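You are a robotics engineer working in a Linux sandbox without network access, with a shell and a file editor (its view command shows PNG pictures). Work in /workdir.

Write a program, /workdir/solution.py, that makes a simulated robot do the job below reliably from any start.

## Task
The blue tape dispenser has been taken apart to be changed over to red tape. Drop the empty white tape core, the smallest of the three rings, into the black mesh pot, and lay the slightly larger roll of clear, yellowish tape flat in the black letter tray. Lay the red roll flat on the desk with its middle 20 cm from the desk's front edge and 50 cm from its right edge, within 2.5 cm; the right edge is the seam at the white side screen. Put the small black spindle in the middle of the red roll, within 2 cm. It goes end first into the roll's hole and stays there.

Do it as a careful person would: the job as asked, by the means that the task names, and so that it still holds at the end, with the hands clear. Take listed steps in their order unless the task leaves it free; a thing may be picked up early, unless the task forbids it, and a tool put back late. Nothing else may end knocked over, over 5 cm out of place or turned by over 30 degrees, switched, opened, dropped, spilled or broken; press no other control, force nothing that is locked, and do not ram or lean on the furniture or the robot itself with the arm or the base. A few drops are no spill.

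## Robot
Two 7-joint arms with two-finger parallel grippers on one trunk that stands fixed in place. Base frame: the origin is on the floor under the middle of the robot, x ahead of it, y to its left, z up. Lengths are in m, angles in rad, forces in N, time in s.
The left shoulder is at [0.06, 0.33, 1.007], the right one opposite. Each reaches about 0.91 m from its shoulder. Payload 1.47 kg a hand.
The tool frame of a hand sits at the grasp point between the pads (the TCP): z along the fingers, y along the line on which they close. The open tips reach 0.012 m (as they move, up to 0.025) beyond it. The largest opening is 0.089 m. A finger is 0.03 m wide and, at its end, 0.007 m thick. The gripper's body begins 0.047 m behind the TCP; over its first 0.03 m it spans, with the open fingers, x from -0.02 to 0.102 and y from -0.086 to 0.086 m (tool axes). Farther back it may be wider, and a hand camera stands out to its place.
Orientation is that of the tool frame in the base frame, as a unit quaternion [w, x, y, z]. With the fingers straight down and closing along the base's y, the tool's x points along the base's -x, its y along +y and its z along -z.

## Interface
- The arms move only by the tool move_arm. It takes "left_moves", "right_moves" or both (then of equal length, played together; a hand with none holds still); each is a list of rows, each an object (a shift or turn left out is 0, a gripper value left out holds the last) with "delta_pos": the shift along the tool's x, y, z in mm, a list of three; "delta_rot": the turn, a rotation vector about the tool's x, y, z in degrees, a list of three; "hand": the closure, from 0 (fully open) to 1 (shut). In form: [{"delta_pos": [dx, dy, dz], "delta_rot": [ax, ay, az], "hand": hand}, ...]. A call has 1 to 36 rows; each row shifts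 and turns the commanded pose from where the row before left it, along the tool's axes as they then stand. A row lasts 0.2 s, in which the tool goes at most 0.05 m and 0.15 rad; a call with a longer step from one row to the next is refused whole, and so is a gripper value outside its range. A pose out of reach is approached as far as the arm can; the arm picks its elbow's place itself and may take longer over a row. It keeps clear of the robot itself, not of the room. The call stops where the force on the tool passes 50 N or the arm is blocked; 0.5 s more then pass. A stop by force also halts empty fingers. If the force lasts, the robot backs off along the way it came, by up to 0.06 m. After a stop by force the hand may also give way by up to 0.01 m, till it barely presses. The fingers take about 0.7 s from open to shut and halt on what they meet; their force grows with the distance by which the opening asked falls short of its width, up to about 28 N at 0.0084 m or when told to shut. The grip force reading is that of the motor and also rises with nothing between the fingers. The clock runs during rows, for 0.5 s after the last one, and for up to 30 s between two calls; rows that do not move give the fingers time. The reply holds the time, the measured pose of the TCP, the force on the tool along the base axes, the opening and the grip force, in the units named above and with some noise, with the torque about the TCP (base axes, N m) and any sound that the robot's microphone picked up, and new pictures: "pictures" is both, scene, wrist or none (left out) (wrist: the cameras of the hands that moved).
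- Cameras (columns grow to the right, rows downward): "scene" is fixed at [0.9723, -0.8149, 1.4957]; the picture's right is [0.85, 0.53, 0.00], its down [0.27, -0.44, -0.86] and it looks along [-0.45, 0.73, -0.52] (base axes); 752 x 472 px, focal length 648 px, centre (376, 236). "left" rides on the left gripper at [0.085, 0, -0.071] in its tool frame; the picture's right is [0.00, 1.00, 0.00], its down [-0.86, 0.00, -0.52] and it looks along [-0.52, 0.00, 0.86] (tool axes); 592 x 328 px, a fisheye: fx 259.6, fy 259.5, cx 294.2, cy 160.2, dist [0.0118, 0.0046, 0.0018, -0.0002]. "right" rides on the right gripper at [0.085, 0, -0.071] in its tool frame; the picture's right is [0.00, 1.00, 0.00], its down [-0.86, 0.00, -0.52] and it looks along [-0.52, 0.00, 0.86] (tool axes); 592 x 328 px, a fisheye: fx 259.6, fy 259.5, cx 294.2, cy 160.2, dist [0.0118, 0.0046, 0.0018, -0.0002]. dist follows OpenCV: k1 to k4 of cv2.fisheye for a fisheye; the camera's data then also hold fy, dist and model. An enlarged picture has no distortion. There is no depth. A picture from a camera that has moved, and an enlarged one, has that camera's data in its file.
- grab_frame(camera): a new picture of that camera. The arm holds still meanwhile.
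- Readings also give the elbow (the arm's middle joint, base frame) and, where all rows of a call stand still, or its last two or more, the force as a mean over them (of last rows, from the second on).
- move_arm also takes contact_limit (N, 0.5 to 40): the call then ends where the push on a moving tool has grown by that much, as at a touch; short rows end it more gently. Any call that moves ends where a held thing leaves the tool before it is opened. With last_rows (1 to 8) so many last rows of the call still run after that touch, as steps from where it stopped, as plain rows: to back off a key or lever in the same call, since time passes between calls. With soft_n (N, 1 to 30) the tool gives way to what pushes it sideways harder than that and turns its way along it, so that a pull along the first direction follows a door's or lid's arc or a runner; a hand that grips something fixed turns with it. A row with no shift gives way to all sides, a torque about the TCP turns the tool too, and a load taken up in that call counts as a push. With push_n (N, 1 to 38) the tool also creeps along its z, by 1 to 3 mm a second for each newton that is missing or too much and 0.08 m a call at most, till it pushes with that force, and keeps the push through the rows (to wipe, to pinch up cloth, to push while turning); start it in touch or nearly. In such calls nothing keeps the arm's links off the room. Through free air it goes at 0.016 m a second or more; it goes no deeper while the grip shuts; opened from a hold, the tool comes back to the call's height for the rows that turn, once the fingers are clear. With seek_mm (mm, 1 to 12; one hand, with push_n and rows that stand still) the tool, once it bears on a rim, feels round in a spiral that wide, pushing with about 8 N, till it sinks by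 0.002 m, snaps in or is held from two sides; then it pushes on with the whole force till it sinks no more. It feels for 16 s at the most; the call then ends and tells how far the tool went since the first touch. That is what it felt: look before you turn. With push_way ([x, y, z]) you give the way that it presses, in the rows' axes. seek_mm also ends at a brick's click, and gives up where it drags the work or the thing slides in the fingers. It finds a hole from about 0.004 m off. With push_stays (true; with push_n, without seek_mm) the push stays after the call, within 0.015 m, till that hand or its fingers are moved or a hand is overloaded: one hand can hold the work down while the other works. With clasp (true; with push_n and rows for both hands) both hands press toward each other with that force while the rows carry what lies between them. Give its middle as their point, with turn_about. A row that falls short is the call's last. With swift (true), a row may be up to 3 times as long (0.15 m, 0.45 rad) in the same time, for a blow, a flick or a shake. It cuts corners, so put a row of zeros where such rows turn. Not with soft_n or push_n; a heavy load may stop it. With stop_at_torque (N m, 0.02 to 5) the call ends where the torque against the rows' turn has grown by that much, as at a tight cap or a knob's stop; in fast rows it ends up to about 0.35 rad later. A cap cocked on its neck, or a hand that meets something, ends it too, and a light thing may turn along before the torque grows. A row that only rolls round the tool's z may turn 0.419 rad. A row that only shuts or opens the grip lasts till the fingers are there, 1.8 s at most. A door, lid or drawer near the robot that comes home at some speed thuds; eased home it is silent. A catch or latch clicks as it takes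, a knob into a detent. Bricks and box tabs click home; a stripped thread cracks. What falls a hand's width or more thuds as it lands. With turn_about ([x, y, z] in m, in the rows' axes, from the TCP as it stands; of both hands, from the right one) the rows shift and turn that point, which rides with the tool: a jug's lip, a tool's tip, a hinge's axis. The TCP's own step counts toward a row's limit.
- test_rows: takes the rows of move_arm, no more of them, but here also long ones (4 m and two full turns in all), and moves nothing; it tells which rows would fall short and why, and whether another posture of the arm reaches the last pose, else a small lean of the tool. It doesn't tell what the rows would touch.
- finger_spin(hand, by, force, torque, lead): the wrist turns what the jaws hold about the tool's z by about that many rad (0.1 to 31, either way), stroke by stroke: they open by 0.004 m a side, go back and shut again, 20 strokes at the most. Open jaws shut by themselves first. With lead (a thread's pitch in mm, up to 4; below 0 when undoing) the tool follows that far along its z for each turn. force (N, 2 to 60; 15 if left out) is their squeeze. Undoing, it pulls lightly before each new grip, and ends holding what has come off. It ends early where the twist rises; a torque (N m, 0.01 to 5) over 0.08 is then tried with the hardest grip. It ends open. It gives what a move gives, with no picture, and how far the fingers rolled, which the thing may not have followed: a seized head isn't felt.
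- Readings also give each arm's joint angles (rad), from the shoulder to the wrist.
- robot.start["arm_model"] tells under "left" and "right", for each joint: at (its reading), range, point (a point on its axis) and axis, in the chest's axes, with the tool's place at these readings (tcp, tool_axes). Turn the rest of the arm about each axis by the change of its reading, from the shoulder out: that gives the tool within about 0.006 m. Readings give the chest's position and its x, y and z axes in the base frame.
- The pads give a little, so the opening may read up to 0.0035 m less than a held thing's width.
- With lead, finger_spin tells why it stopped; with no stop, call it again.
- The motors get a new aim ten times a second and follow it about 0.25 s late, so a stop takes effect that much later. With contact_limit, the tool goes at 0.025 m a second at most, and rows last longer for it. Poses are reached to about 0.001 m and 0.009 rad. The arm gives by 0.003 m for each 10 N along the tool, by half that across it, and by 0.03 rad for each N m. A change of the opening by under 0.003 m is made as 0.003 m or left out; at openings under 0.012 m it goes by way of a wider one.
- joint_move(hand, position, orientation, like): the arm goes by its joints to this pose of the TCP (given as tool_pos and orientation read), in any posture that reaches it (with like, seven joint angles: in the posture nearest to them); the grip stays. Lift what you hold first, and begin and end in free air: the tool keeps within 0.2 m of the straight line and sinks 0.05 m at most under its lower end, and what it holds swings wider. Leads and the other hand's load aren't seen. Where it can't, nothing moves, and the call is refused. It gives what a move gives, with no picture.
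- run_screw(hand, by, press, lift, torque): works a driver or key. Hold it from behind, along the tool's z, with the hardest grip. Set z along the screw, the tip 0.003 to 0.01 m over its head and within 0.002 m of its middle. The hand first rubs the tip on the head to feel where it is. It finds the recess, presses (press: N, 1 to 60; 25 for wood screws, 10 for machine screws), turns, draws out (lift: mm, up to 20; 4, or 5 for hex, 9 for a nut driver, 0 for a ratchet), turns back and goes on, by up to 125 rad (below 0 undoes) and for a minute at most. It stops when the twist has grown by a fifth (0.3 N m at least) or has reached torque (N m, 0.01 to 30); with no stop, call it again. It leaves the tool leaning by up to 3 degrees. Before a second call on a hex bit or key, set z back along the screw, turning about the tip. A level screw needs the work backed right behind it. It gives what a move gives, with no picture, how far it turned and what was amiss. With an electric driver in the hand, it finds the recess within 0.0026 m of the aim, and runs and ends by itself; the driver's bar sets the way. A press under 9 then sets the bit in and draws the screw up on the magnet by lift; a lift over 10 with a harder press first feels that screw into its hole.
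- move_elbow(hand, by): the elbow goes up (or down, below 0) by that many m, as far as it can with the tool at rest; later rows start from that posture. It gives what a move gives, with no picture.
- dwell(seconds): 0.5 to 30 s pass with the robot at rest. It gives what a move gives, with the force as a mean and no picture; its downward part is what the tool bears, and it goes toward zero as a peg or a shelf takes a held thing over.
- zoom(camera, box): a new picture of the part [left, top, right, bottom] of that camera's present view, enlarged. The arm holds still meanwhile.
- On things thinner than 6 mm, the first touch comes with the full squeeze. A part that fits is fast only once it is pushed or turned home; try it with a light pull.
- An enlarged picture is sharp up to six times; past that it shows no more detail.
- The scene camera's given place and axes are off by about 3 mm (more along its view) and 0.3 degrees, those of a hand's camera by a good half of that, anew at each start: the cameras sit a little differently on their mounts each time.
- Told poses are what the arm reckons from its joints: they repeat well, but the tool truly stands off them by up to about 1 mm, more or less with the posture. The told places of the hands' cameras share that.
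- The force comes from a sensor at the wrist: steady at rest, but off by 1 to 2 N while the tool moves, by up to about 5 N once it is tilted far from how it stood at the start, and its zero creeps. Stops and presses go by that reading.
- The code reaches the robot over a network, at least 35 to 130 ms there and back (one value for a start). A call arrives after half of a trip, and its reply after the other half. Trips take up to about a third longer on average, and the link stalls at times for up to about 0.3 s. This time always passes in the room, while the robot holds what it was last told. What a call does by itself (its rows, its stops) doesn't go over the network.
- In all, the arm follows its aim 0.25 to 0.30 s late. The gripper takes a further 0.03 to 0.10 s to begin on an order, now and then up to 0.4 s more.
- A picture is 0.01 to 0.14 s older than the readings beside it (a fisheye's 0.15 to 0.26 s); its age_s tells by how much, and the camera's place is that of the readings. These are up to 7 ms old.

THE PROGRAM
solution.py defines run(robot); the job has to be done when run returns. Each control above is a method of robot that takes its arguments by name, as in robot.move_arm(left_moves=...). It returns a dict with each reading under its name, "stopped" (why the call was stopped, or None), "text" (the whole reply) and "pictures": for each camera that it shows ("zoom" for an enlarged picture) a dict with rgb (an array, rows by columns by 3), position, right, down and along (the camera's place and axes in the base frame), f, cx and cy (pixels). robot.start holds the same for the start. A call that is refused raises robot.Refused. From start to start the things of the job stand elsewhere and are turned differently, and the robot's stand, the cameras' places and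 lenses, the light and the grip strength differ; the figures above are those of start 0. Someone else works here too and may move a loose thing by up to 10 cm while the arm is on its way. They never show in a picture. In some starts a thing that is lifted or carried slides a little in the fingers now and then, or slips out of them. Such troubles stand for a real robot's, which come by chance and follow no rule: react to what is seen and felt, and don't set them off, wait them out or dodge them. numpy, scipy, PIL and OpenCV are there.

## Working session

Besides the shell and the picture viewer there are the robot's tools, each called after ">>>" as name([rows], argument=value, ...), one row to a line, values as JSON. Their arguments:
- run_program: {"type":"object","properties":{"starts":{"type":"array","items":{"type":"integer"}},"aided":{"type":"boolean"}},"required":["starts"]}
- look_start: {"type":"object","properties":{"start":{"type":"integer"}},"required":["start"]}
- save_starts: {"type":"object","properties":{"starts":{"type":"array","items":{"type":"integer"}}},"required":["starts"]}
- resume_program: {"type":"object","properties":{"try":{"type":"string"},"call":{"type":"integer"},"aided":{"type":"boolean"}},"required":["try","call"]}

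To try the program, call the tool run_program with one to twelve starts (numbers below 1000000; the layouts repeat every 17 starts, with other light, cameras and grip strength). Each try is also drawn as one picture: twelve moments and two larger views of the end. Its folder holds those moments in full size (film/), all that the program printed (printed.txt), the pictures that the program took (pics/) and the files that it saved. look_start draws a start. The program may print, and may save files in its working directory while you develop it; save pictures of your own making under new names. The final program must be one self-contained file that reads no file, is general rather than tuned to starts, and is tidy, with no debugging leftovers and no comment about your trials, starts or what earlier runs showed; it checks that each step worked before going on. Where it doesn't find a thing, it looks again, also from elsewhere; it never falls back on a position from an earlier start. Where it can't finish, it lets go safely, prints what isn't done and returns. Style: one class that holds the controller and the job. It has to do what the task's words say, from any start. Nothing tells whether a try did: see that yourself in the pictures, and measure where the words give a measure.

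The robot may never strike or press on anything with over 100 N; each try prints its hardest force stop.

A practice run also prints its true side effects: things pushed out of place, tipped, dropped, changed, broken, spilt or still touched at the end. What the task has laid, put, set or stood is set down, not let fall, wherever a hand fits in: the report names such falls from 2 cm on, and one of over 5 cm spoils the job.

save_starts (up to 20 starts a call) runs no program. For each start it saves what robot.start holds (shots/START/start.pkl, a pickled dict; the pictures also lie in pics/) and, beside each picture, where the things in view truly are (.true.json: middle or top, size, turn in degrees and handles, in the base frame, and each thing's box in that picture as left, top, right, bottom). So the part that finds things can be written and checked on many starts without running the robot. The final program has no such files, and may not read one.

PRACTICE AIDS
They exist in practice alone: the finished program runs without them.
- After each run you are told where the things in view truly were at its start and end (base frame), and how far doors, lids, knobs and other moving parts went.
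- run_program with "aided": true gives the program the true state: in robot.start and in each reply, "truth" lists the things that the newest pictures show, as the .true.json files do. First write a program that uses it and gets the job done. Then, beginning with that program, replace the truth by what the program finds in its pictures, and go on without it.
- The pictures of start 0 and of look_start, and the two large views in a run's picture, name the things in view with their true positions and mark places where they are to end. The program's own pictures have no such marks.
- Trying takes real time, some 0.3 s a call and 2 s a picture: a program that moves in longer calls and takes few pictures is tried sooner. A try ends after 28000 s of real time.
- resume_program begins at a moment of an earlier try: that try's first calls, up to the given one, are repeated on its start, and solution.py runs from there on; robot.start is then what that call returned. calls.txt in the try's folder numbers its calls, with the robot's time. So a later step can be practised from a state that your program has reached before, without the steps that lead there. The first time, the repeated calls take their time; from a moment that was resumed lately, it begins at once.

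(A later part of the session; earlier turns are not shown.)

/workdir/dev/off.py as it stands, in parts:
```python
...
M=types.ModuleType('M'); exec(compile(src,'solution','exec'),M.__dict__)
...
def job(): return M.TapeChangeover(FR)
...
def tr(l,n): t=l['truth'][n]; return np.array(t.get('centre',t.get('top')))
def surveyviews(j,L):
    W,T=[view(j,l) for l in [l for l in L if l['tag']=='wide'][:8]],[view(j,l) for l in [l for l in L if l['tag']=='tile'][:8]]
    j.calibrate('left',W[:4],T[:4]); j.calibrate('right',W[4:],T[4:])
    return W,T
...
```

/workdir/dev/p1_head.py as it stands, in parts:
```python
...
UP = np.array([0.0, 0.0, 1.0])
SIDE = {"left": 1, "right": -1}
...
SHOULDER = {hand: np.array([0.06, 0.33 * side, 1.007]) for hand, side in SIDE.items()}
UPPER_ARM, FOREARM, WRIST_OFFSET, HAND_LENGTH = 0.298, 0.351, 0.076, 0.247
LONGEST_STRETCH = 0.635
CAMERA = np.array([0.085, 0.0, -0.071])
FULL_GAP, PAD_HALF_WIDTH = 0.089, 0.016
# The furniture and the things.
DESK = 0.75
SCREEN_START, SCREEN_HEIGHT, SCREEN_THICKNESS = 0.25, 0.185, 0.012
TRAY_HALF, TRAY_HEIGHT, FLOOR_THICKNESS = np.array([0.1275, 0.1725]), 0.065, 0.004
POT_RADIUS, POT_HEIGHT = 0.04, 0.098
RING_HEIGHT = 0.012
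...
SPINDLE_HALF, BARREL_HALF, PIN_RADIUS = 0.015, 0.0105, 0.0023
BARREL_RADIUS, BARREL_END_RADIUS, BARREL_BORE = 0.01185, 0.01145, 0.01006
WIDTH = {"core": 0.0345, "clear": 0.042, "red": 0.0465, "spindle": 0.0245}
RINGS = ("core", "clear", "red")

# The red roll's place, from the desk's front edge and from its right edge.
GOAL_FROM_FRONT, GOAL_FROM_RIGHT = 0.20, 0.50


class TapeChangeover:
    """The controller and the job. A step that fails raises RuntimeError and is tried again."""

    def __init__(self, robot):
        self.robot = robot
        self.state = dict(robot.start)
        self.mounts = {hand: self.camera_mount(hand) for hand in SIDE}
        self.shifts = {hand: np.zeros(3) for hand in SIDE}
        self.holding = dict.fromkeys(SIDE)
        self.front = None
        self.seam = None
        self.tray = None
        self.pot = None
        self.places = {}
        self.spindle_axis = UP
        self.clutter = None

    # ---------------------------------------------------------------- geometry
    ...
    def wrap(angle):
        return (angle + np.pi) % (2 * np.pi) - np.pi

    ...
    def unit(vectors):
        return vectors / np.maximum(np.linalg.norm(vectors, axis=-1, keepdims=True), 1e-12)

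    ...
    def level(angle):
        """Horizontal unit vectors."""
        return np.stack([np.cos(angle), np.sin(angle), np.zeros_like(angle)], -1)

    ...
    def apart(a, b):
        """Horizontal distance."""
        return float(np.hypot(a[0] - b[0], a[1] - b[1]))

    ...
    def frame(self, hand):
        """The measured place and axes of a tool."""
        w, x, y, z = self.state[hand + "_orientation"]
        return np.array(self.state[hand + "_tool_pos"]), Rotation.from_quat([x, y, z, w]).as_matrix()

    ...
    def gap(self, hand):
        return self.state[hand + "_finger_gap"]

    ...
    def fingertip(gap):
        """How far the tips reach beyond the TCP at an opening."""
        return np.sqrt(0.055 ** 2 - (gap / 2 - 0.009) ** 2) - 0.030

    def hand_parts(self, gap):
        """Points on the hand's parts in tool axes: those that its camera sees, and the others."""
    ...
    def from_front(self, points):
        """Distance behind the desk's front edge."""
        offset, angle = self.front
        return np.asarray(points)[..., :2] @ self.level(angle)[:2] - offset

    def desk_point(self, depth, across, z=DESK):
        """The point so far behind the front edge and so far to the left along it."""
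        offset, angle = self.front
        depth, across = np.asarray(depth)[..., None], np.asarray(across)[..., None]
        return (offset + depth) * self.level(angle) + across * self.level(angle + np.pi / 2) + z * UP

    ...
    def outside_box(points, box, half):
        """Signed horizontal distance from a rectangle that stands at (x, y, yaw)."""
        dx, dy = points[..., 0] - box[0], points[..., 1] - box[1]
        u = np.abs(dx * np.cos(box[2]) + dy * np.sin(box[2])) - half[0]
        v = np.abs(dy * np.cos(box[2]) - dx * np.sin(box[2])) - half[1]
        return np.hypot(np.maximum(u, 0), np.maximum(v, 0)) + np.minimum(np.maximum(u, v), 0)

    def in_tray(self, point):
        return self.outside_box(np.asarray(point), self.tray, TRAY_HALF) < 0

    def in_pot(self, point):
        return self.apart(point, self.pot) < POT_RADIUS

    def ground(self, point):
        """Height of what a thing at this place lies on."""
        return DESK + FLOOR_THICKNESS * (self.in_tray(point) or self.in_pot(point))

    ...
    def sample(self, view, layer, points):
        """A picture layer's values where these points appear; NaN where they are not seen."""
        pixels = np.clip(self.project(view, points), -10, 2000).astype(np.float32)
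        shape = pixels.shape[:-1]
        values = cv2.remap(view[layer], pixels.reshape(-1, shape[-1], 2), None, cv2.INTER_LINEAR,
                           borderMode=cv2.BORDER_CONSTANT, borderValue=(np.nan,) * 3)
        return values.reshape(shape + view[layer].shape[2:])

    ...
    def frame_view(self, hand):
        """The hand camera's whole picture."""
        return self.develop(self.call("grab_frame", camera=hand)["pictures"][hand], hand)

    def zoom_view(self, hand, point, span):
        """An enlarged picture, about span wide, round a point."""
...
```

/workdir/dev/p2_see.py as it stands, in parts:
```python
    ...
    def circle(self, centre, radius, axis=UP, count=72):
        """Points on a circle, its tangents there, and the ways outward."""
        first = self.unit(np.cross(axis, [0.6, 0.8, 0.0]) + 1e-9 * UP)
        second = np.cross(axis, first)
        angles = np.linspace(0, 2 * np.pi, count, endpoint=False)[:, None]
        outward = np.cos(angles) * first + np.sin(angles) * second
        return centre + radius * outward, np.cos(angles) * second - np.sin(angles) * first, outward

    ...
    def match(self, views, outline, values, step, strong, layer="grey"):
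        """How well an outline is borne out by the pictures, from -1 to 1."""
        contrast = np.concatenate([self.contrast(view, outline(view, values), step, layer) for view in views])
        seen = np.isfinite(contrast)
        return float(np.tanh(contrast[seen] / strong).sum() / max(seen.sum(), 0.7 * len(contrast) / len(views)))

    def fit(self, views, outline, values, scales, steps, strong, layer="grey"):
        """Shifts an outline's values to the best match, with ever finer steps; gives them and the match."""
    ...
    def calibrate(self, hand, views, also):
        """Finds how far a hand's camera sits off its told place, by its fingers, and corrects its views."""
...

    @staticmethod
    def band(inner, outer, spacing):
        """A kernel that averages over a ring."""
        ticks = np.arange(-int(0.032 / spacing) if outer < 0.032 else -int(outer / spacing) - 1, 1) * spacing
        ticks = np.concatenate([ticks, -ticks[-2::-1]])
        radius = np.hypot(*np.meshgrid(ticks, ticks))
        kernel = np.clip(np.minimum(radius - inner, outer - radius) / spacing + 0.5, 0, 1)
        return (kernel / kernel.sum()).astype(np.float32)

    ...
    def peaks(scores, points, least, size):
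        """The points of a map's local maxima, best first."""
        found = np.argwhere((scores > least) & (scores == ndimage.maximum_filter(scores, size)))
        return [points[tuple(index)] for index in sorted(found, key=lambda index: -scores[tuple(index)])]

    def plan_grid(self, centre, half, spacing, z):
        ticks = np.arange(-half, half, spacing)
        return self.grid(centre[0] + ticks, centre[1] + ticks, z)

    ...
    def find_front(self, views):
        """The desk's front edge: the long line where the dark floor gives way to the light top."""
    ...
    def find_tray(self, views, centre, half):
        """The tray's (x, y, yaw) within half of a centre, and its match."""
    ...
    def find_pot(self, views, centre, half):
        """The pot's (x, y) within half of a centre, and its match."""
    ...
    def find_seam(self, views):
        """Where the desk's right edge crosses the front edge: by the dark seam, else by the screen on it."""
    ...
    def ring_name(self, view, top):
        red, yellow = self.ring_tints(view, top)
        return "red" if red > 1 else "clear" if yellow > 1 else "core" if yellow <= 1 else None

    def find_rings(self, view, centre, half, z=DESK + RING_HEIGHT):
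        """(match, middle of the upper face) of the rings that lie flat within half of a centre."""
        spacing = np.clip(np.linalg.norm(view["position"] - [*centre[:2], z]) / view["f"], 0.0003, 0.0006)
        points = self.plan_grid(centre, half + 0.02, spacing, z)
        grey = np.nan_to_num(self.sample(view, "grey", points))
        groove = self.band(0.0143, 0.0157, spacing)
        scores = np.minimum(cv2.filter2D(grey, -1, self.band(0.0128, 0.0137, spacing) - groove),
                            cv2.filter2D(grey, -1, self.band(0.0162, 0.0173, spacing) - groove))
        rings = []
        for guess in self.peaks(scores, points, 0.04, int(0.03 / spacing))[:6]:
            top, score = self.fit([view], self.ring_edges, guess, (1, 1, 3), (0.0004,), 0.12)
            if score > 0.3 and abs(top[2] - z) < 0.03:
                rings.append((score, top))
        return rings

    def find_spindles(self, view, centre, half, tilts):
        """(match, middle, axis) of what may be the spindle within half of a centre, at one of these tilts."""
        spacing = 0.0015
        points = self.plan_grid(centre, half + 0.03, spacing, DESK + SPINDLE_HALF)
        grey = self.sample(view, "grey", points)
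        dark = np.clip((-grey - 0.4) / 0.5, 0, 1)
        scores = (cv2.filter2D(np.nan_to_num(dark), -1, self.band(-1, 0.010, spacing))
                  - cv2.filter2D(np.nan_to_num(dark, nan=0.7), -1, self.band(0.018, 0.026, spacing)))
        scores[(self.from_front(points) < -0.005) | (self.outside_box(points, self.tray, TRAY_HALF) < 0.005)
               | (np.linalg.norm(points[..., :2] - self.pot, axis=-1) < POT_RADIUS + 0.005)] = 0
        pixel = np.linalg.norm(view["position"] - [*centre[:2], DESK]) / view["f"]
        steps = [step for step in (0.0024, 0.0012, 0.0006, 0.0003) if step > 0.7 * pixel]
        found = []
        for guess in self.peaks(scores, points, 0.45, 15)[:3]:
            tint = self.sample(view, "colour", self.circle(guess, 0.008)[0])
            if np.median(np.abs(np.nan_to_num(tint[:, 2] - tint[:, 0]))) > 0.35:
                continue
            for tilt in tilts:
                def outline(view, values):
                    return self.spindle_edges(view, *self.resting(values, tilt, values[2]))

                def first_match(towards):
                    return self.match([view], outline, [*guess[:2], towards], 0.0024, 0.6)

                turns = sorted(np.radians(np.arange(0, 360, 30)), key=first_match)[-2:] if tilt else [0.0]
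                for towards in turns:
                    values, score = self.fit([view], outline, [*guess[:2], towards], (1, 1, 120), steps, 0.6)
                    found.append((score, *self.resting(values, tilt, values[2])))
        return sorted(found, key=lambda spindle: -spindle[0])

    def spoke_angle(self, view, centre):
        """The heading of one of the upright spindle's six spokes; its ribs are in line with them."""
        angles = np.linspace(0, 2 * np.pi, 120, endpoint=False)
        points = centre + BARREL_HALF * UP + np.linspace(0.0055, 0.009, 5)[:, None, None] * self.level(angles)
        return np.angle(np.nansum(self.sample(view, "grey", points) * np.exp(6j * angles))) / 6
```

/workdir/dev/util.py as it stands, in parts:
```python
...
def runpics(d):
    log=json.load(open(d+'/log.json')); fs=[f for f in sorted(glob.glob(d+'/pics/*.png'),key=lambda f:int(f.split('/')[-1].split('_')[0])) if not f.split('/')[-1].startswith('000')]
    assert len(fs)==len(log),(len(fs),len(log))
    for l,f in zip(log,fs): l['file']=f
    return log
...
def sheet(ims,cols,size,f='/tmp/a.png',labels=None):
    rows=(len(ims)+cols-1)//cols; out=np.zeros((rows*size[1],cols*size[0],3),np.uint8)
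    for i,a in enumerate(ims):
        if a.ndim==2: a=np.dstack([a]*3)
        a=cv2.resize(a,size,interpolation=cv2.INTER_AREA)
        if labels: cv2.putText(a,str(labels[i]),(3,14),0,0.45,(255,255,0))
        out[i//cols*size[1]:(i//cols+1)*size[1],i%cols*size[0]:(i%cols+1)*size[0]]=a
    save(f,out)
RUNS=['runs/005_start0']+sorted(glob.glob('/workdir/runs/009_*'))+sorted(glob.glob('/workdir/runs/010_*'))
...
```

```bash
cd /workdir; python3 - <<'E'
s=open('dev/p1_head.py').read()
s=s.replace("LONGEST_STRETCH = 0.635","SHORTEST_STRETCH, LONGEST_STRETCH = 0.22, 0.635\nLEAST_LEAN, MOST_LEAN, MOST_SPIN = -0.55, 0.95, 2.45")
s=s.replace("DESK = 0.75\n","DESK, DESK_WIDTH = 0.75, 1.08\n")
s=s.replace('''RINGS = ("core", "clear", "red")
''','''RINGS = ("core", "clear", "red")
SPINDLE_TILTS = (0.0, 0.45, np.pi / 2)  # on its pin, on pin and rim, on its side
''')
s=s.replace('''GOAL_FROM_FRONT, GOAL_FROM_RIGHT = 0.20, 0.50
''','''GOAL_FROM_FRONT, GOAL_FROM_RIGHT = 0.20, 0.50

STEPS = {"core": "drop the core into the pot", "clear": "lay the clear roll in the tray",
         "red": "lay the red roll in its place", "spindle": "put the spindle into the red roll"}
ROUNDS = 12

# Where the hand cameras look down from, and how that pattern shifts from one survey to the next.
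STATIONS = {"left": ((0.48, 0.5), (0.76, 0.5), (0.76, 0.2), (0.48, 0.2)),
            "right": ((0.48, -0.4), (0.76, -0.4), (0.76, -0.1), (0.48, -0.1))}
STATION_SHIFTS = ((0.0, 0.0), (0.04, -0.07), (-0.05, 0.1), (0.08, 0.06), (-0.04, -0.12))
STATION_HEIGHT, TRAVEL_HEIGHT, HOVER = 0.38, DESK + 0.27, 0.14
''')
s=s.replace('''        self.holding = dict.fromkeys(SIDE)
''','''        self.carried = None
        self.dropped = set()
        self.failed_grips = []
''')
s=s.replace('''        self.spindle_axis = UP
''','''        self.spindle_axis = UP
        self.spokes = 0.0
''')
s=s.replace('''    @staticmethod
    def bearing''','''    @staticmethod
    def raised(pose, height):
        return pose + np.array([0, 0, height, 0, 0, 0])

    @staticmethod
    def bearing''')
s=s.replace('''    def in_tray''','''    def goal(self):
        return self.desk_point(GOAL_FROM_FRONT, self.seam + GOAL_FROM_RIGHT, DESK + RING_HEIGHT / 2)

    def in_tray''')
open('dev/p1_head.py','w').write(s)
s=open('dev/p2_see.py').read()
a=s.index("    def find_rings"); b=s.index("    def find_spindles")
s=s[:a]+'''    def find_rings(self, view, centre, half):
        """(match, name, middle) of the rings that lie flat within half of a centre, best first."""
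        z = self.ground(centre) + RING_HEIGHT
        spacing = np.clip(np.linalg.norm(view["position"] - [*centre[:2], z]) / view["f"], 0.0003, 0.0006)
        points = self.plan_grid(centre, half + 0.02, spacing, z)
        grey = np.nan_to_num(self.sample(view, "grey", points))
        groove = self.band(0.0143, 0.0157, spacing)
        scores = np.minimum(cv2.filter2D(grey, -1, self.band(0.0128, 0.0137, spacing) - groove),
                            cv2.filter2D(grey, -1, self.band(0.0162, 0.0173, spacing) - groove))
        rings = []
        for guess in self.peaks(scores, points, 0.04, int(0.03 / spacing))[:6]:
            top, score = self.fit([view], self.ring_edges, guess, (1, 1, 3), (0.0004,), 0.12)
            if score > 0.3 and abs(top[2] - z) < 0.03:
                sight = top - view["position"]
                top = top + sight * (self.ground(top) + RING_HEIGHT - top[2]) / sight[2]
                rings.append((score, self.ring_name(view, top), top - RING_HEIGHT / 2 * UP))
        return sorted(rings, key=lambda ring: -ring[0])

'''+s[b:]
s=s.rstrip()+'''

    def end_edges(self, view, centre, axis):
        """The spindle's upper end alone: its bore, the far side of its rim and the tip of its pin."""
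        edges = [self.circle(centre + BARREL_HALF * axis, BARREL_BORE, axis)]
        for height, radius, bright in ((BARREL_HALF, BARREL_END_RADIUS, 1), (SPINDLE_HALF, PIN_RADIUS, -1)):
            points, tangents, outward = self.circle(centre + height * axis, radius, axis, 48)
            far = outward @ self.unit(view["position"] - centre) < -0.1
            edges.append((points[far], tangents[far], bright * outward[far]))
        return edges

    def find_held_spindle(self, view, expected):
        """Middle and axis, in tool axes, of the spindle between the fingers, and their match."""
        place, axes, _ = view["hand"]
        upright = axes.T @ UP

        def stance(values):
            return values[:3], Rotation.from_rotvec([values[4], values[3], 0]).apply(upright)

        def outline(view, values):
            middle, axis = stance(values)
            middle, axis = place + axes @ middle, axes @ axis
            points, tangents, outward = self.circle(middle - BARREL_HALF * axis, BARREL_END_RADIUS, axis, 120)
            near = outward @ axes[:, 0] > 0.6 * np.linalg.norm(np.cross(axis, axes[:, 0]))
            return self.end_edges(view, middle, axis) + [(points[near], tangents[near], outward[near])]

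        guesses = [np.array([expected[0] + x, 0, expected[2] + z, pitch, 0]) for x, z, pitch in itertools.product(
            np.arange(-0.008, 0.0081, 0.001), np.arange(-0.004, 0.0121, 0.002), (-0.4, -0.2, 0, 0.2))]
        guesses.sort(key=lambda guess: -self.match([view], outline, guess, 0.0006, 0.6, "bare"))
        values, score = max((self.fit([view], outline, guess, (1, 1, 2, 100, 50), (0.0006, 0.0003, 0.0002), 0.6, "bare")
                             for guess in guesses[:4]), key=lambda fit: fit[1])
        return *stance(values), score

    def find_seated_spindle(self, view, roll):
        """The middle of the spindle if it stands in the roll's hole, else None."""
        def outline(view, middle):
            return self.end_edges(view, middle, UP)

        guesses = [roll + (SPINDLE_HALF - RING_HEIGHT / 2 + height) * UP for height in np.arange(0, 0.0081, 0.001)]
        middle, score = self.fit([view], outline, max(guesses, key=lambda guess: self.match(
            [view], outline, guess, 0.0005, 0.6)), (1, 1, 1), (0.0005, 0.0003), 0.6)
        sight = (middle - view["position"]) / np.linalg.norm((middle - view["position"])[:2])
        middle = middle + sight * ((roll - middle)[:2] @ sight[:2])
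        return middle if score > 0.4 and self.apart(middle, roll) < 0.002 else None

    def find_clutter(self, views):
        """A map of the distance from whatever else stands on the desk: what differs from it in every view."""
        ticks = np.arange(0.3, 1.1, 0.01), np.arange(-0.7, 0.8, 0.01), np.arange(DESK + 0.005, DESK + 0.25, 0.01)
        points = np.stack(np.meshgrid(*ticks, indexing="ij"), -1)
        seen, solid = np.zeros(points.shape[:3], int), np.ones(points.shape[:3], bool)
        for view in views:
            colour = np.nan_to_num(view["colour"])
            odd = ((colour.mean(2) < -0.5) | (np.ptp(colour, axis=2) > 0.25)).astype(np.uint8)
            odd = cv2.dilate(cv2.morphologyEx(odd, cv2.MORPH_CLOSE, np.ones((7, 7))), np.ones((3, 3)))
            odd = self.sample(dict(view, odd=odd + 0 * view["grey"]), "odd", points)
            seen += np.isfinite(odd)
            solid &= ~(odd < 0.5)
        solid = np.logical_and.accumulate(solid & (seen > 1), 2)
        solid &= (self.from_front(points) > 0.005) & (self.outside_box(points, self.tray, TRAY_HALF) > 0.03)
        for place, radius in [(self.pot, 0.07)] + [(place, 0.035) for place in self.places.values()]:
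            solid &= np.linalg.norm(points[..., :2] - place[:2], axis=-1) > radius
        solid[-1, -1, 0] = True
        return points[0, 0, 0], ndimage.distance_transform_edt(~solid, 0.01) - 0.005
'''
open('dev/p2_see.py','w').write(s)
E
cat > dev/p3_act.py <<'E'

    # ---------------------------------------------------------------- planning

    def wrist(self, hand, pose):
        """From the shoulder to the joint at the forearm's end."""
        fingers = self.axes(pose)[:, 2]
        reach = pose[:3] - HAND_LENGTH * fingers - SHOULDER[hand]
        return reach - WRIST_OFFSET * self.unit(reach - (reach @ fingers) * fingers)

    def stretch(self, hand, pose):
        return np.linalg.norm(self.wrist(hand, pose))

    def within_reach(self, hand, pose):
        """The pose, drawn in towards the shoulder if the arm is too short for it."""
        pose = np.array(pose, float)
        for _ in range(30):
            if self.stretch(hand, pose) > LONGEST_STRETCH:
                pose[:3] -= 0.01 * self.level(self.bearing(hand, pose))
        return pose

    def posture(self, hand, pose):
        """Roughly the joint angles that reach a pose with the elbow up."""
        reach = self.wrist(hand, pose)
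        length, bearing = np.linalg.norm(reach), np.arctan2(reach[1], reach[0])
        at_elbow = np.arccos(np.clip((UPPER_ARM ** 2 + FOREARM ** 2 - length ** 2) / (2 * UPPER_ARM * FOREARM), -1, 1))
        at_shoulder = np.arccos(np.clip((UPPER_ARM ** 2 + length ** 2 - FOREARM ** 2) / (2 * UPPER_ARM * length), -1, 1))
        shoulder, elbow = np.arccos(reach[2] / length) - at_shoulder - 0.177, np.pi + 0.40 - at_elbow
        spin = self.wrap(pose[3] - bearing)
        return [-SIDE[hand] * bearing, shoulder, 0.0, elbow, 0.0,
                np.pi - elbow - shoulder - pose[4] * np.cos(spin), SIDE[hand] * spin]

    def clearance(self, points, ignored=()):
        """Each point's distance from the nearest obstacle."""
        def from_round(place, radius):
            return np.linalg.norm(points[..., :2] - place[:2], axis=-1) - radius

        across = points[..., :2] @ self.level(self.front[1] + np.pi / 2)[:2] - self.seam
        screens = np.maximum(np.minimum(np.abs(across), np.abs(across - DESK_WIDTH)) - SCREEN_THICKNESS,
                             SCREEN_START - 0.01 - self.from_front(points))
        prisms = [(screens, DESK + SCREEN_HEIGHT),
                  (np.abs(self.outside_box(points, self.tray, TRAY_HALF) + 0.002) - 0.005, DESK + TRAY_HEIGHT)]
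        if "pot" not in ignored:
            prisms.append((from_round(self.pot, POT_RADIUS + 0.002), DESK + POT_HEIGHT))
        prisms += [(from_round(place, WIDTH[name] / 2 + 0.002), 2 * place[2] - DESK)
                   for name, place in self.places.items() if name not in ignored]
        corner, distances = self.clutter
        nearest = ndimage.map_coordinates(distances, np.moveaxis((points - corner) / 0.01, -1, 0), order=1, mode="nearest")
        for beside, top in prisms:
            above = points[..., 2] - top
            nearest = np.minimum(nearest, np.hypot(np.maximum(beside, 0), np.maximum(above, 0))
                                 + np.minimum(np.maximum(beside, above), 0))
        return nearest

    def hand_cloud(self, *gaps):
        return np.concatenate([part for gap in gaps for parts in self.hand_parts(gap) for part in parts])

    def in_hand(self, name, lean, depth):
        """Where a thing's middle lies in tool axes when the pads' lowest corner is so far below it."""
        side = -1 if lean >= 0 else 1
        inset = min(PAD_HALF_WIDTH * np.cos(lean), max(0.006, 0.0035 / max(np.tan(abs(lean)), 1e-3)))
        corner = np.array([side * PAD_HALF_WIDTH, 0, self.fingertip(WIDTH[name])])
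        return corner + self.axes([0, 0, 0, 0, lean, 0]).T @ [-side * inset, 0, depth]

    def pose_holding(self, middle, inside, heading, lean, roll=0.0):
        """The pose that brings the point inside, given in tool axes, to middle."""
        pose = np.array([*middle, heading, lean, roll])
        pose[:3] -= self.axes(pose) @ inside
        return pose

    def best_pose(self, hand, name, middles, inside, lean, ignored, headings=None, taking=False):
        """(merit, pose) of the roomiest and easiest way to hold a thing at one of these places, or None."""
        cloud = self.hand_cloud(WIDTH[name], WIDTH[name] + 0.018)
        cloud = np.vstack([cloud, np.linspace(CAMERA, inside, 10)[:-1]])
        options = []
        for rank, middle in enumerate(middles):
            bearing = self.bearing(hand, middle)
            spins = np.radians(np.arange(-140, 141, 10)) if headings is None else self.wrap(headings - bearing)
            for spin in spins[np.abs(spins) <= MOST_SPIN]:
                pose = self.pose_holding(middle, inside, bearing + spin, lean)
                stretches = [self.stretch(hand, self.raised(pose, height)) for height in (0, HOVER)]
                if min(stretches) < SHORTEST_STRETCH or max(stretches) > LONGEST_STRETCH:
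                    continue
                room = self.clearance(pose[:3] + cloud @ self.axes(pose).T, ignored).min()
                merit = 100 * min(room, 0.015) + 5 * min(room, 0.04) - 0.1 * abs(spin) - max(stretches) - 0.05 * rank
                if taking:
                    merit -= 0.2 * (name == "clear") * np.sin(pose[3]) ** 2
                    merit -= 0.5 * (name == "spindle") * np.sin(3 * (pose[3] - self.spokes)) ** 2
                    merit -= sum(other == hand and np.all(np.abs(failed - pose) < [0.03, 0.03, 0.03, 0.3, 0.2, 1])
                                 for other, failed in self.failed_grips)
                if room > 0.001:
                    options.append((merit, pose))
            if options and max(merit for merit, _ in options) > 0.7:
                break
        return max(options, key=lambda option: option[0], default=None)

    def spindle_tilt(self):
        return np.arccos(np.clip(self.spindle_axis[2], -1, 1))

    def spindle_in_roll(self):
        return ("spindle" in self.places and "red" in self.places and self.spindle_tilt() < 0.1
                and self.apart(self.places["spindle"], self.places["red"]) < 0.004)

    def ignored(self, name):
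        """What is no obstacle to the hand that takes this thing."""
        return ("red", "spindle") if name in ("red", "spindle") and self.spindle_in_roll() else (name,)

    def free_places(self, name):
        """Roomy places on the desk where a thing can wait, the best first."""
        depths, across = np.meshgrid(np.arange(0.1, 0.33, 0.03), self.seam + np.arange(0.3, 0.8, 0.03))
        points = self.desk_point(depths.ravel(), across.ravel(), DESK + (SPINDLE_HALF if name == "spindle" else 0.006))
        room = np.minimum(self.clearance(points, (name,)), np.linalg.norm(points - self.goal(), axis=1) - 0.03)
        merit = np.minimum(room, 0.08) - 0.1 * np.linalg.norm(points - self.places[name], axis=1)
        return [points[index] for index in np.argsort(-merit)[:4] if not self.in_tray(points[index])]

    def targets(self, name):
        """Where a thing's middle is to be when it is let go, the best place first, and what it goes into."""
        if name == "core":
            return [np.array([*self.pot, DESK + POT_HEIGHT + RING_HEIGHT / 2])], ("pot",)
        if name == "spindle":
            return [self.places["red"] + (SPINDLE_HALF - RING_HEIGHT / 2) * UP], ("red",)
        if name == "red":
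            around = [0.01 * self.level(angle) for angle in np.arange(4) * np.pi / 2]
            return [self.goal() + shift for shift in [0 * UP] + around], ()
        middle = np.array([*self.tray[:2], DESK + FLOOR_THICKNESS + RING_HEIGHT / 2])
        around = [(0.05, 0.09)[turn % 2] * self.level(self.tray[2] + turn * np.pi / 2) for turn in range(4)]
        return [middle + shift for shift in [0 * UP] + around], ()

    def best_put(self, hand, name, inside, lean, aside):
        """(merit, pose) for letting a thing go at its target or, if aside, at a free place; else None."""
        middles, into = (self.free_places(name), ()) if aside else self.targets(name)
        middles = [middle for middle in middles
                   if self.clearance(middle[None], self.ignored(name) + into)[0] > WIDTH[name] / 2 or into]
        return self.best_pose(hand, name, middles, inside, lean, self.ignored(name) + into)

    def plan(self, name, aside):
        """The hand, the thing's place in it, and the poses for taking it and letting it go; or None.

        A leaning spindle is turned upright on the way, and a lying one is turned till it can lean.
        """
        tilt = self.spindle_tilt() if name == "spindle" else 0.0
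        towards = np.arctan2(self.spindle_axis[1], self.spindle_axis[0])
        turn = min(tilt, 1.05)
        ways = [(None, 0.0)] if tilt < 0.1 else [(np.array([towards]), turn), (np.array([towards + np.pi]), -turn)]
        plans = []
        for hand, (headings, turn), lean in itertools.product(SIDE, ways, np.radians(np.arange(-24, 55, 8))):
            if not LEAST_LEAN <= lean - turn <= MOST_LEAN or (lean < 0 and headings is None):
                continue
            if tilt > 0.9:
                inside = self.in_hand(name, lean - turn, BARREL_RADIUS - 0.002)
            else:
                inside = self.in_hand(name, lean, 0.0015 if name == "spindle" else RING_HEIGHT / 2 - 0.0015)
            take = self.best_pose(hand, name, [self.places[name]], inside, lean - turn, self.ignored(name),
                                  headings, taking=True)
            put = take and self.best_put(hand, name, inside, lean, aside)
            if put:
                plans.append((take[0] + put[0] - 0.75 * (abs(lean) + abs(lean - turn)), hand, inside, take[1], put[1]))
        return max(plans, key=lambda plan: plan[0])[1:] if plans else None

    # ---------------------------------------------------------------- moving

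    def move(self, hand, *poses, step=0.03, **options):
        """Moves a tool through poses on straight lines; gives the reason if it was stopped."""
        place, axes = self.frame(hand)
        start, rows = self.pose(hand), []
        for end in map(np.array, poses):
            bearing = self.bearing(hand, end)
            end[3] = bearing + self.wrap(end[3] - bearing)
            count = int(max(np.linalg.norm((end - start)[:3]) / step, np.linalg.norm((end - start)[3:]) / 0.1)) + 1
            for pose in np.linspace(start, end, count + 1)[1:]:
                turn = Rotation.from_matrix(axes.T @ self.axes(pose)).as_rotvec(degrees=True)
                rows.append({"delta_pos": (axes.T @ (pose[:3] - place) * 1000).tolist(), "delta_rot": turn.tolist()})
                place, axes = pose[:3], self.axes(pose)
            start = end
        rows += [{"delta_pos": [0, 0, 0]}] * 2
        for first in range(0, len(rows), 36):
            stopped = self.call("move_arm", **{hand + "_moves": rows[first:first + 36]}, **options)["stopped"]
            if stopped:
                return stopped
        return None

    def off_pose(self, hand, pose):
        """How far a tool is from a pose, a tenth of a radian counting as a centimetre."""
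        place, axes = self.frame(hand)
        return max(np.linalg.norm(place - pose[:3]), 0.1 * Rotation.from_matrix(axes.T @ self.axes(pose)).magnitude())

    def go(self, hand, *poses, close=0.002, **options):
        """Moves through free air and makes sure of the arrival."""
        stopped = self.move(hand, *poses, **options)
        if not stopped and self.off_pose(hand, poses[-1]) > close:
            stopped = self.move(hand, poses[-1], **options)
        if stopped or self.off_pose(hand, poses[-1]) > close + 0.004:
            raise RuntimeError(f"the {hand} hand did not get there: {stopped or 'out of reach'}")

    def jaws(self, hand, gap):
        self.call("move_arm", **{hand + "_moves": [{"hand": float(np.clip(1 - gap / FULL_GAP, 0, 1))}]})

    def travel(self, hand, pose):
        """Takes an empty hand to a pose by way of a safe height, and there sets the arm's posture anew."""
        start = self.pose(hand)
        if start[2] < TRAVEL_HEIGHT - 0.01:
            low = self.raised(start, max(DESK + HOVER - start[2], 0))
            self.move(hand, low, self.within_reach(hand, self.raised(start, TRAVEL_HEIGHT - start[2])))
        if self.gap(hand) < FULL_GAP - 0.003:
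            self.jaws(hand, FULL_GAP)
        high = self.within_reach(hand, self.raised(pose, max(TRAVEL_HEIGHT - pose[2], 0)))
        if self.off_pose(hand, high) > 0.005:
            x, y, z, w = Rotation.from_matrix(self.axes(high)).as_quat().tolist()
            try:
                self.call("joint_move", hand=hand, position=high[:3].tolist(), orientation=[w, x, y, z],
                          like=[float(angle) for angle in self.posture(hand, high)])
            except self.robot.Refused:
                self.go(hand, high, close=0.01)
        if self.off_pose(hand, pose) > 0.005:
            self.go(hand, pose, close=0.005, step=0.02)

    def park(self, hand):
        self.travel(hand, np.array([0.36, 0.52 * SIDE[hand], DESK + 0.33, 0.0, 0.3, 0.0]))

    def use(self, hand):
        """Gets the other hand out of this one's way."""
        self.park("left" if hand == "right" else "right")

    def look_down(self, hand, x, y):
        """Brings a hand's camera high over a point."""
        self.use(hand)
        self.travel(hand, self.within_reach(hand, self.pose_holding([x, y, DESK + STATION_HEIGHT], CAMERA, 0.0, 0.38)))

    def check_grip(self, hand, name):
        if abs(self.gap(hand) - WIDTH[name]) > 0.006:
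            raise RuntimeError(f"the {name} is not in the hand")

    def carry(self, hand, name, inside, end, into=()):
        """Takes the held thing to a pose, no higher than the things on the way call for."""
        start = self.pose(hand)
        end = np.array(end)
        end[3] = self.bearing(hand, end) + self.wrap(end[3] - self.bearing(hand, end))
        cloud, under = self.hand_cloud(WIDTH[name]), self.circle(-SPINDLE_HALF * UP, WIDTH[name] / 2, count=12)[0]
        path = np.linspace(start, end, int(self.apart(start, end) / 0.02 + abs(end[3] - start[3]) / 0.2) + 2)
        points = np.concatenate([np.vstack([cloud @ self.axes(pose).T, self.axes(pose) @ inside + under])
                                 + [*pose[:2], 0] for pose in path])
        height = max(start[2], end[2])
        while height < TRAVEL_HEIGHT and self.clearance(points + height * UP, self.ignored(name) + into).min() < 0.02:
            height += 0.015
        self.go(hand, self.raised(start, height - start[2]), self.raised(end, height - end[2]), step=0.02)
        if height > end[2] + 0.001:
            self.go(hand, end, step=0.005, contact_limit=6)
        self.check_grip(hand, name)

    def touch_down(self, hand, pose):
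        """Lowers a tool to a pose, and a little further, till it meets something; gives its height over the pose."""
        if not self.move(hand, self.raised(pose, 0.009), step=0.005, contact_limit=3):
            if not self.move(hand, self.raised(pose, -0.008), step=0.001, contact_limit=3):
                raise RuntimeError("nothing was felt under the hand")
        return self.pose(hand)[2] - pose[2]

    def release(self, hand, name):
        """Opens the hand and lifts it off the thing."""
        self.jaws(hand, WIDTH[name] + 0.014)
        self.carried = None
        pose = self.pose(hand)
        self.move(hand, self.raised(pose, 0.03), step=0.005)
        self.move(hand, self.raised(pose, max(DESK + HOVER - pose[2], 0.05)), step=0.02)

    # ---------------------------------------------------------------- looking

    def inspect(self, point, ahead):
        """A close picture of a point, from above and so far beyond it."""
        hand = min(SIDE, key=lambda hand: self.apart(SHOULDER[hand], point))
        self.look_down(hand, point[0] + ahead, point[1])
        return self.zoom_view(hand, np.array([*point[:2], DESK + 0.01]), 0.15)

    def note_spindle(self, view, centre, half):
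        """Takes note of the spindle if it is in this part of a close picture."""
        found = self.find_spindles(view, centre, half, SPINDLE_TILTS)
        if not found or found[0][0] < 0.45:
            return False
        _, self.places["spindle"], self.spindle_axis = found[0]
        self.spokes = self.spoke_angle(view, self.places["spindle"])
        return True

    def note_seated_spindle(self, view):
        """Takes note of the red roll's exact place, and of the spindle if it stands in it."""
        middle = None
        if self.note_ring(view, "red", self.places["red"], 0.02):
            middle = self.find_seated_spindle(view, self.places["red"])
        if middle is not None:
            self.places["spindle"], self.spindle_axis = middle, UP
            self.spokes = self.spoke_angle(view, middle)
        return middle is not None

    def note_ring(self, view, name, centre, half):
        """Takes note of a ring if it is in this part of a picture."""
        for _, found, middle in self.find_rings(view, centre, half):
            if found == name:
                self.places[name] = middle
                return True
        return False

    def look_at(self, hand, name, half):
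        """Looks for a thing within half of where it was last seen; gives how far off that it is."""
        before = self.places[name]
        view = self.zoom_view(hand, before, 2 * half + 0.06)
        if name != "spindle":
            found = self.note_ring(view, name, before, half)
        else:
            found = self.note_seated_spindle(view) if self.spindle_in_roll() else self.note_spindle(view, before, half)
        if not found:
            raise RuntimeError(f"the {name} is no longer where it was")
        return self.apart(before, self.places[name])

    def survey(self, shift):
        """Looks over the whole desk and finds everything anew."""
        frames, tiles = [], []
        for hand, stations in STATIONS.items():
            for x, y in np.array(stations) + shift:
                self.look_down(hand, x, y)
                frames.append(self.frame_view(hand))
                tiles.append(self.zoom_view(hand, np.array([*frames[-1]["position"][:2], DESK]), 0.42))
            self.calibrate(hand, frames[-len(stations):], tiles[-len(stations):])
        self.survey_furniture(frames, tiles)
        self.places = {}
        rings = [ring for tile in tiles for ring in self.find_rings(tile, tile["position"], 0.22)]
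        for _, name, middle in sorted(rings, key=lambda ring: -ring[0]):
            if name and all(self.apart(middle, place) > 0.025 for place in self.places.values()):
                self.places.setdefault(name, middle)
        if "core" not in self.places:
            self.note_ring(self.inspect(self.pot, 0.0), "core", self.pot, 0.025)
        if "red" not in self.places or not self.note_seated_spindle(self.inspect(self.places["red"], 0.13)):
            self.survey_spindle(tiles)
        self.clutter = self.find_clutter(frames)

    def survey_furniture(self, frames, tiles):
        self.front = self.front or self.find_front(tiles)
        if self.front is None:
            raise RuntimeError("the desk's front edge is not to be seen")
        middle = self.desk_point(0.25, 0.05)
        tray, score = self.find_tray(frames, middle, 0.55)
        if score < 0.35:
            raise RuntimeError("the tray is not to be seen")
        self.tray = tray
        pot, score = self.find_pot(frames, middle, 0.6)
        if score < 0.22:
            raise RuntimeError("the pot is not to be seen")
        self.pot = pot
        self.seam = self.seam or self.find_seam(frames + tiles)
        if self.seam is None:
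            raise RuntimeError("the desk's right edge is not to be seen")

    def survey_spindle(self, tiles):
        """Takes a close look at the small dark things, the likeliest first, till one is the spindle."""
        spots = [spot for tile in tiles for spot in self.find_spindles(tile, tile["position"], 0.22, SPINDLE_TILTS[::2])]
        seen = []
        for _, middle, _ in sorted(spots, key=lambda spot: -spot[0]):
            if len(seen) < 4 and all(self.apart(middle, other) > 0.03 for other in seen):
                seen.append(middle)
                if self.note_spindle(self.inspect(middle, 0.1), middle, 0.03):
                    return

    # ---------------------------------------------------------------- the job

    def is_done(self, name):
        if name not in self.places or name in self.dropped and name != "core":
            return False
        place = self.places[name]
        if name == "core":
            return self.in_pot(place)
        if name == "clear":
            return self.in_tray(place)
        if name == "red":
            return self.apart(place, self.goal()) < 0.016 and not self.in_tray(place)
        return self.spindle_in_roll() and place[2] < DESK + SPINDLE_HALF + 0.0025

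    def take(self, name, aside):
        """Picks a thing up, or with the spindle in the roll only grips it; gives the plan that it follows."""
        for _ in range(4):
            plan = self.plan(name, aside)
            if plan is None:
                raise RuntimeError(f"there is no way to move the {name}")
            hand, inside, pose, put = plan
            self.use(hand)
            self.failed_grips.append((hand, pose))
            self.travel(hand, self.raised(pose, HOVER))
            if self.look_at(hand, name, 0.13) < 0.008:
                self.jaws(hand, WIDTH[name] + 0.018)
                near = self.raised(self.pose_holding(self.places[name], inside, *pose[3:]), 0.035)
                self.go(hand, near, step=0.005, contact_limit=5)
                if self.look_at(hand, name, 0.02) < 0.008:
                    break
            self.failed_grips.pop()
        else:
            raise RuntimeError(f"the {name} does not stay in one place")
        pose = self.pose_holding(self.places[name], inside, *pose[3:])
        self.go(hand, self.raised(pose, 0.025), pose, close=0.0007, step=0.004, contact_limit=4)
        self.jaws(hand, 0.0)
        self.carried = hand, name, inside, pose
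        self.check_grip(hand, name)
        self.failed_grips.pop()
        self.dropped.add(name)
        return hand, inside, put

    def lay(self, hand, name, pose):
        """Sets the held thing down and lets it go."""
        if self.touch_down(hand, pose) > 0.0105:
            raise RuntimeError(f"something is in the way under the {name}")
        self.check_grip(hand, name)
        self.release(hand, name)
        self.dropped.discard(name)

    def drop_core(self):
        hand, inside, put = self.take("core", False)
        for _ in range(3):
            self.carry(hand, "core", inside, self.raised(put, 0.05))
            view, before = self.frame_view(hand), self.pot
            pot, score = self.fit([view], self.pot_edges, before, (1, 1), (0.004, 0.002, 0.001), 0.4)
            if score < 0.25:
                raise RuntimeError("the pot is no longer where it was")
            self.pot = pot
            put[:2] += pot - before
            if self.apart(before, pot) < 0.01:
                break
        self.go(hand, put, step=0.005, contact_limit=3)
        self.release(hand, "core")
        del self.places["core"]
        if not self.note_ring(self.inspect(self.pot, 0.0), "core", self.pot, 0.025):
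            raise RuntimeError("the core is not to be seen in the pot")

    def lay_thing(self, name, aside):
        hand, inside, put = self.take(name, aside)
        self.carry(hand, name, inside, self.raised(put, 0.025))
        with_spindle = name == "red" and self.spindle_in_roll()
        self.lay(hand, name, put)
        shift = put[:3] + self.axes(put) @ inside - self.places[name]
        for moved in {name, "spindle" if with_spindle else name}:
            self.places[moved] = self.places[moved] + shift
        self.look_at(hand, name, 0.04)

    def seat_pose(self, hand, inside):
        """Looks at the held spindle and at the roll; gives the pose that seats it, and its place in the hand."""
        place, axes = self.frame(hand)
        view = self.zoom_view(hand, (place + axes @ inside + self.places["red"]) / 2, 0.1)
        inside, axis, score = self.find_held_spindle(view, inside)
        if score < 0.35:
            raise RuntimeError("the spindle is not to be seen in the hand")
        if not self.note_ring(view, "red", self.places["red"], 0.015):
            self.look_at(hand, "red", 0.13)
        upright = Rotation.align_vectors([UP], [axes @ axis])[0] * Rotation.from_matrix(axes)
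        heading, pitch, roll = upright.as_euler("ZYX")
        return self.pose_holding(self.targets("spindle")[0][0], inside, heading, -pitch, self.wrap(roll - np.pi)), inside

    def push_home(self, hand, seat):
        """Presses the spindle down, lets go and looks whether it is seated."""
        self.call("move_arm", **{hand + "_moves": [{"delta_pos": [0, 0, 0]}] * 10}, push_n=14,
                  push_way=(self.frame(hand)[1].T @ -UP).tolist())
        depth = self.pose(hand)[2] - seat[2]
        if depth > 0.0045:
            return False
        self.move(hand, self.raised(self.pose(hand), 0.007), step=0.002)
        self.release(hand, "spindle")
        self.dropped.discard("spindle")
        if not self.note_seated_spindle(self.zoom_view(hand, self.places["red"], 0.1)):
            raise RuntimeError("the spindle is not to be seen in the roll")
        return True

    def insert_spindle(self):
        hand, inside, seat = self.take("spindle", False)
        if self.spindle_in_roll() and self.push_home(hand, seat):
            return
        for _ in range(5):
            self.carry(hand, "spindle", inside, self.raised(seat, 0.05), ("red",))
            before = seat
            seat, inside = self.seat_pose(hand, inside)
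            if self.apart(before, seat) > 0.01 or np.abs(before - seat)[4:].max() > 0.1:
                continue
            self.go(hand, self.raised(seat, 0.012), close=0.0003, step=0.005, contact_limit=4)
            height = self.touch_down(hand, seat)
            self.check_grip(hand, "spindle")
            if height < 0.0068 and self.push_home(hand, seat):
                return
        raise RuntimeError("the spindle does not go into the roll")

    def do_step(self, name):
        for needed in (name, "red") if name == "spindle" else (name,):
            if needed not in self.places:
                raise RuntimeError(f"the {needed} is not to be seen")
        if name == "red" and "spindle" in self.places and not self.spindle_in_roll():
            if self.apart(self.places["spindle"], self.goal()) < 0.045:
                self.lay_thing("spindle", aside=True)
        if name == "spindle" and self.spindle_tilt() > 0.9 or self.plan(name, False) is None:
            self.lay_thing(name, aside=True)
        if name == "core":
            self.drop_core()
        elif name == "spindle":
            self.insert_spindle()
        else:
            self.lay_thing(name, aside=False)
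        if not self.is_done(name):
            raise RuntimeError(f"the {name} is not where it belongs")

    def put_back(self):
        """Sets down whatever a hand still holds: where it came from if possible, else where the hand is."""
        if self.carried is None:
            return
        hand, name, inside, origin = self.carried
        try:
            if self.gap(hand) > 0.01:
                self.carry(hand, name, inside, self.raised(origin, 0.025))
                self.lay(hand, name, origin)
                return
        except (RuntimeError, self.robot.Refused):
            if self.gap(hand) > 0.01:
                pose = self.pose(hand)
                self.move(hand, self.raised(pose, DESK - pose[2]), step=0.005, contact_limit=3)
        self.release(hand, name)

    def run(self):
        undone = list(STEPS)
        for shift in itertools.islice(itertools.cycle(STATION_SHIFTS), ROUNDS):
            try:
                self.survey(shift)
                undone = [name for name in STEPS if not self.is_done(name)]
                if not undone:
                    break
                while undone:
                    self.do_step(undone[0])
                    undone.pop(0)
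            except (RuntimeError, self.robot.Refused) as trouble:
                print(f"Looking again, because {trouble}.")
                self.put_back()
        for hand in SIDE:
            self.park(hand)
        print("Not done: " + "; ".join(STEPS[name] for name in undone) + "." if undone else "All four steps are done.")


def run(robot):
    TapeChangeover(robot).run()
E
cat > dev/debug.py <<'E'


# ======== development wrapper (not part of the final program) ========
import json, time
NAMES={'core':'empty tape core','clear':'clear tape roll','red':'red marking tape','spindle':'tape spindle','pot':'pen pot','tray':'letter tray','dispenser':'tape dispenser','eraser':'eraser','desk':'middle desk'}
class Abort(BaseException): pass
class Dev(TapeChangeover):
    def __init__(s,robot):
        s.log=[]; s.T={}; s.n=0; s.t0=time.time(); s.f=open('trace.txt','w'); s.tag=''
        super().__init__(robot); s.note(robot.start)
    def say(s,*a): print('%.0f'%s.state['t'],*a,file=s.f,flush=True)
    def note(s,r):
        for t in r.get('truth') or []: s.T[t['name']]=t
    def call(s,control,**kw):
        s.n+=1
        if s.n>MAXCALLS or time.time()-s.t0>MAXTIME: raise Abort()
        try: r=super().call(control,**kw)
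        except s.robot.Refused as e:
            s.say('REFUSED',control,str(e)[:200]); raise
        s.note(r)
        if r.get('stopped'): s.say('  stopped',s.n,str(r['stopped'])[:150])
        for line in r['text'].split('\n'):
            if 'sound' in line or 'heard' in line: s.say('  SOUND',line[:150])
        return r
    def develop(s,picture,hand):
        d={k:(v.tolist() if isinstance(v,np.ndarray) else v) for k,v in picture.items() if k!='rgb'}
        import sys
        tag='/'.join(sys._getframe(i).f_code.co_name for i in(2,3))
        d.update(tag=tag,hand=hand,truth={k:s.T[v] for k,v in NAMES.items() if v in s.T},tool=s.frame(hand)[0].tolist(),R=s.frame(hand)[1].tolist(),gap=s.gap(hand),shift=s.shifts[hand].tolist(),t=s.state['t'],n=s.n,
                 places={k:v.tolist() for k,v in s.places.items()},world=[None if v is None else np.array(v).tolist() for v in(s.front,s.seam,s.tray,s.pot)])
        s.log.append(d); json.dump(s.log,open('log.json','w'))
        return super().develop(picture,hand)
def short(v):
    if isinstance(v,np.ndarray): return str(np.round(v,4).tolist())
    if isinstance(v,(float,np.floating)): return '%.4f'%v
    if isinstance(v,(list,tuple)): return '('+' '.join(short(x) for x in v[:5])+')'
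    if isinstance(v,dict): return 'view' if 'rgb' in v else '{'+' '.join(k+':'+short(x) for k,x in v.items())+'}'
    return 'fn' if callable(v) else str(v)
def traced(name):
    f=getattr(TapeChangeover,name)
    def g(s,*a,**k):
        quiet=name.startswith('find_') and sys._getframe(1).f_code.co_name.startswith(('<','survey')) and name in('find_rings','find_spindles')
        try: r=f(s,*a,**k)
        except RuntimeError as e:
            s.say(name,'RAISED',e); raise
        if not quiet: s.say('#%d p%d'%(s.n,len(s.log)),name,short([x for x in a if not isinstance(x,(dict,list))]),'->',short(r))
        if name=='survey': s.say('   ',short(s.places),short(s.spindle_axis),short(s.shifts))
        if name in('take','push_home','carry','touch_down'):
            h=r[0] if name=='take' else a[0]; s.say('    gap',s.gap(h),short(s.pose(h)),s.state[h+'_contact_force'],s.state[h+'_joint angles'])
        return r
    setattr(Dev,name,g)
import sys
for n in 'survey find_tray find_pot find_seam find_front find_rings find_spindles find_held_spindle find_seated_spindle take carry touch_down look_at seat_pose push_home put_back do_step'.split():
    if hasattr(TapeChangeover,n): traced(n)
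MAXCALLS,MAXTIME=700,1500
def run(robot):
    try: Dev(robot).run()
    except Abort: print('ABORTED by guard')
E
cat > dev/build.sh <<'E'
#!/bin/bash
# build.sh [extra files...]: concatenates the parts into solution.py
cd /workdir/dev; cat p1_head.py <(echo) p2_see.py p3_act.py "$@" > ../solution.py; python3 -m py_compile ../solution.py && wc -l ../solution.py; rm -rf ../__pycache__
E
chmod +x dev/build.sh; dev/build.sh debug.py
cat > /tmp/t15.py <<'E'
import sys; sys.path.insert(0,"/workdir/dev")
from off import *
np.set_printoptions(precision=3,suppress=True,linewidth=160)
ims=[]
for d in RUNS[0:16:3]:
    j=job(); L=runpics(d); W,T=surveyviews(j,L); l=[x for x in L if x['tag']=='tile'][7]
    j.survey_furniture(W,T); j.places={n:tr(l,n) for n in M.STEPS}; t0=time.time(); j.clutter=j.find_clutter(W); t1=time.time()
    H=(j.clutter[1]<0).sum(2); ims.append(cv2.applyColorMap(np.clip(H*16,0,255).astype(np.uint8),cv2.COLORMAP_JET)[::-1,::-1,::-1].copy())
    out=[]
    for n in M.STEPS:
        h,ins,a,b=j.plan(n,False); out.append('%s %s l%.0f h%.0f/%.0f'%(n,h[0],np.degrees(a[4]),np.degrees(a[3]),np.degrees(b[3]))); j.places[n]=b[:3]+j.axes(b)@ins
        if n=='core': j.places[n][2]=.76
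    x=[x for x in L if x['tag']=='held spindle'][-1]; v=view(j,x); R=np.array(x['R']); e=R.T@(tr(x,'spindle')-x['tool']); t2=time.time()
    c,ax,s=j.find_held_spindle(v,e); t3=time.time()
    x=[x for x in L if x['tag']=='done spindle'][-1]; v=view(j,x); j.places['red']=tr(x,'red'); ok=j.note_seated_spindle(v)
    print(d[-9:],out,'t %.1f %.1f %.1f'%(t1-t0,t2-t1,t3-t2),(c-e)*1000,np.degrees(R@ax)[:2],'%.2f'%s,ok,j.places['spindle'][2])
sheet(ims,3,(600,320))
E
timeout 570 python3 /tmp/t15.py
```

```text
1205 ../solution.py
05_start0 ['core l l24 h-81/-6', 'clear r l24 h19/7', 'red l l0 h-29/-28', 'spindle l l0 h-3/-28'] t 0.4 2.1 1.2 [-0.545  0.361  1.871] [ 0.406 -1.281] 0.65 True 0.7695084204531186
09_start3 ['core l l8 h10/13', 'clear r l32 h43/20', 'red l l16 h45/-64', 'spindle l l0 h-55/-64'] t 0.3 1.6 1.3 [-1.917  0.578  1.127] [ 0.147 -0.697] 0.68 False 0.765
09_start6 ['core l l16 h-40/24', 'clear r l24 h19/2', 'red l l8 h-25/-28', 'spindle l l0 h2/-28'] t 0.3 1.7 1.1 [ 1.682  0.356 -0.345] [-1.363  0.848] 0.67 False 0.765
start1028 ['core l l0 h-32/-6', 'clear r l24 h19/9', 'red l l0 h8/-28', 'spindle l l0 h3/-28'] t 0.3 1.7 1.0 [ 1.368 -0.723  0.042] [-1.534  0.067] 0.66 False 0.765
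start1032 ['core l l8 h-33/30', 'clear r l16 h4/19', 'red l l0 h-22/-26', 'spindle l l0 h-6/-26'] t 0.3 2.3 1.1 [-1.432  1.058  1.841] [2.573 1.257] 0.68 False 0.765Traceback (most recent call last):
  File "/tmp/t15.py", line 13, in <module>
    x=[x for x in L if x['tag']=='held spindle'][-1]; v=view(j,x); R=np.array(x['R']); e=R.T@(tr(x,'spindle')-x['tool']); t2=time.time()
      ~~~~~~~~~~~~~~~~~~~~~~~~~~~~~~~~~~~~~~~~~~^^^^
IndexError: list index out of range
```

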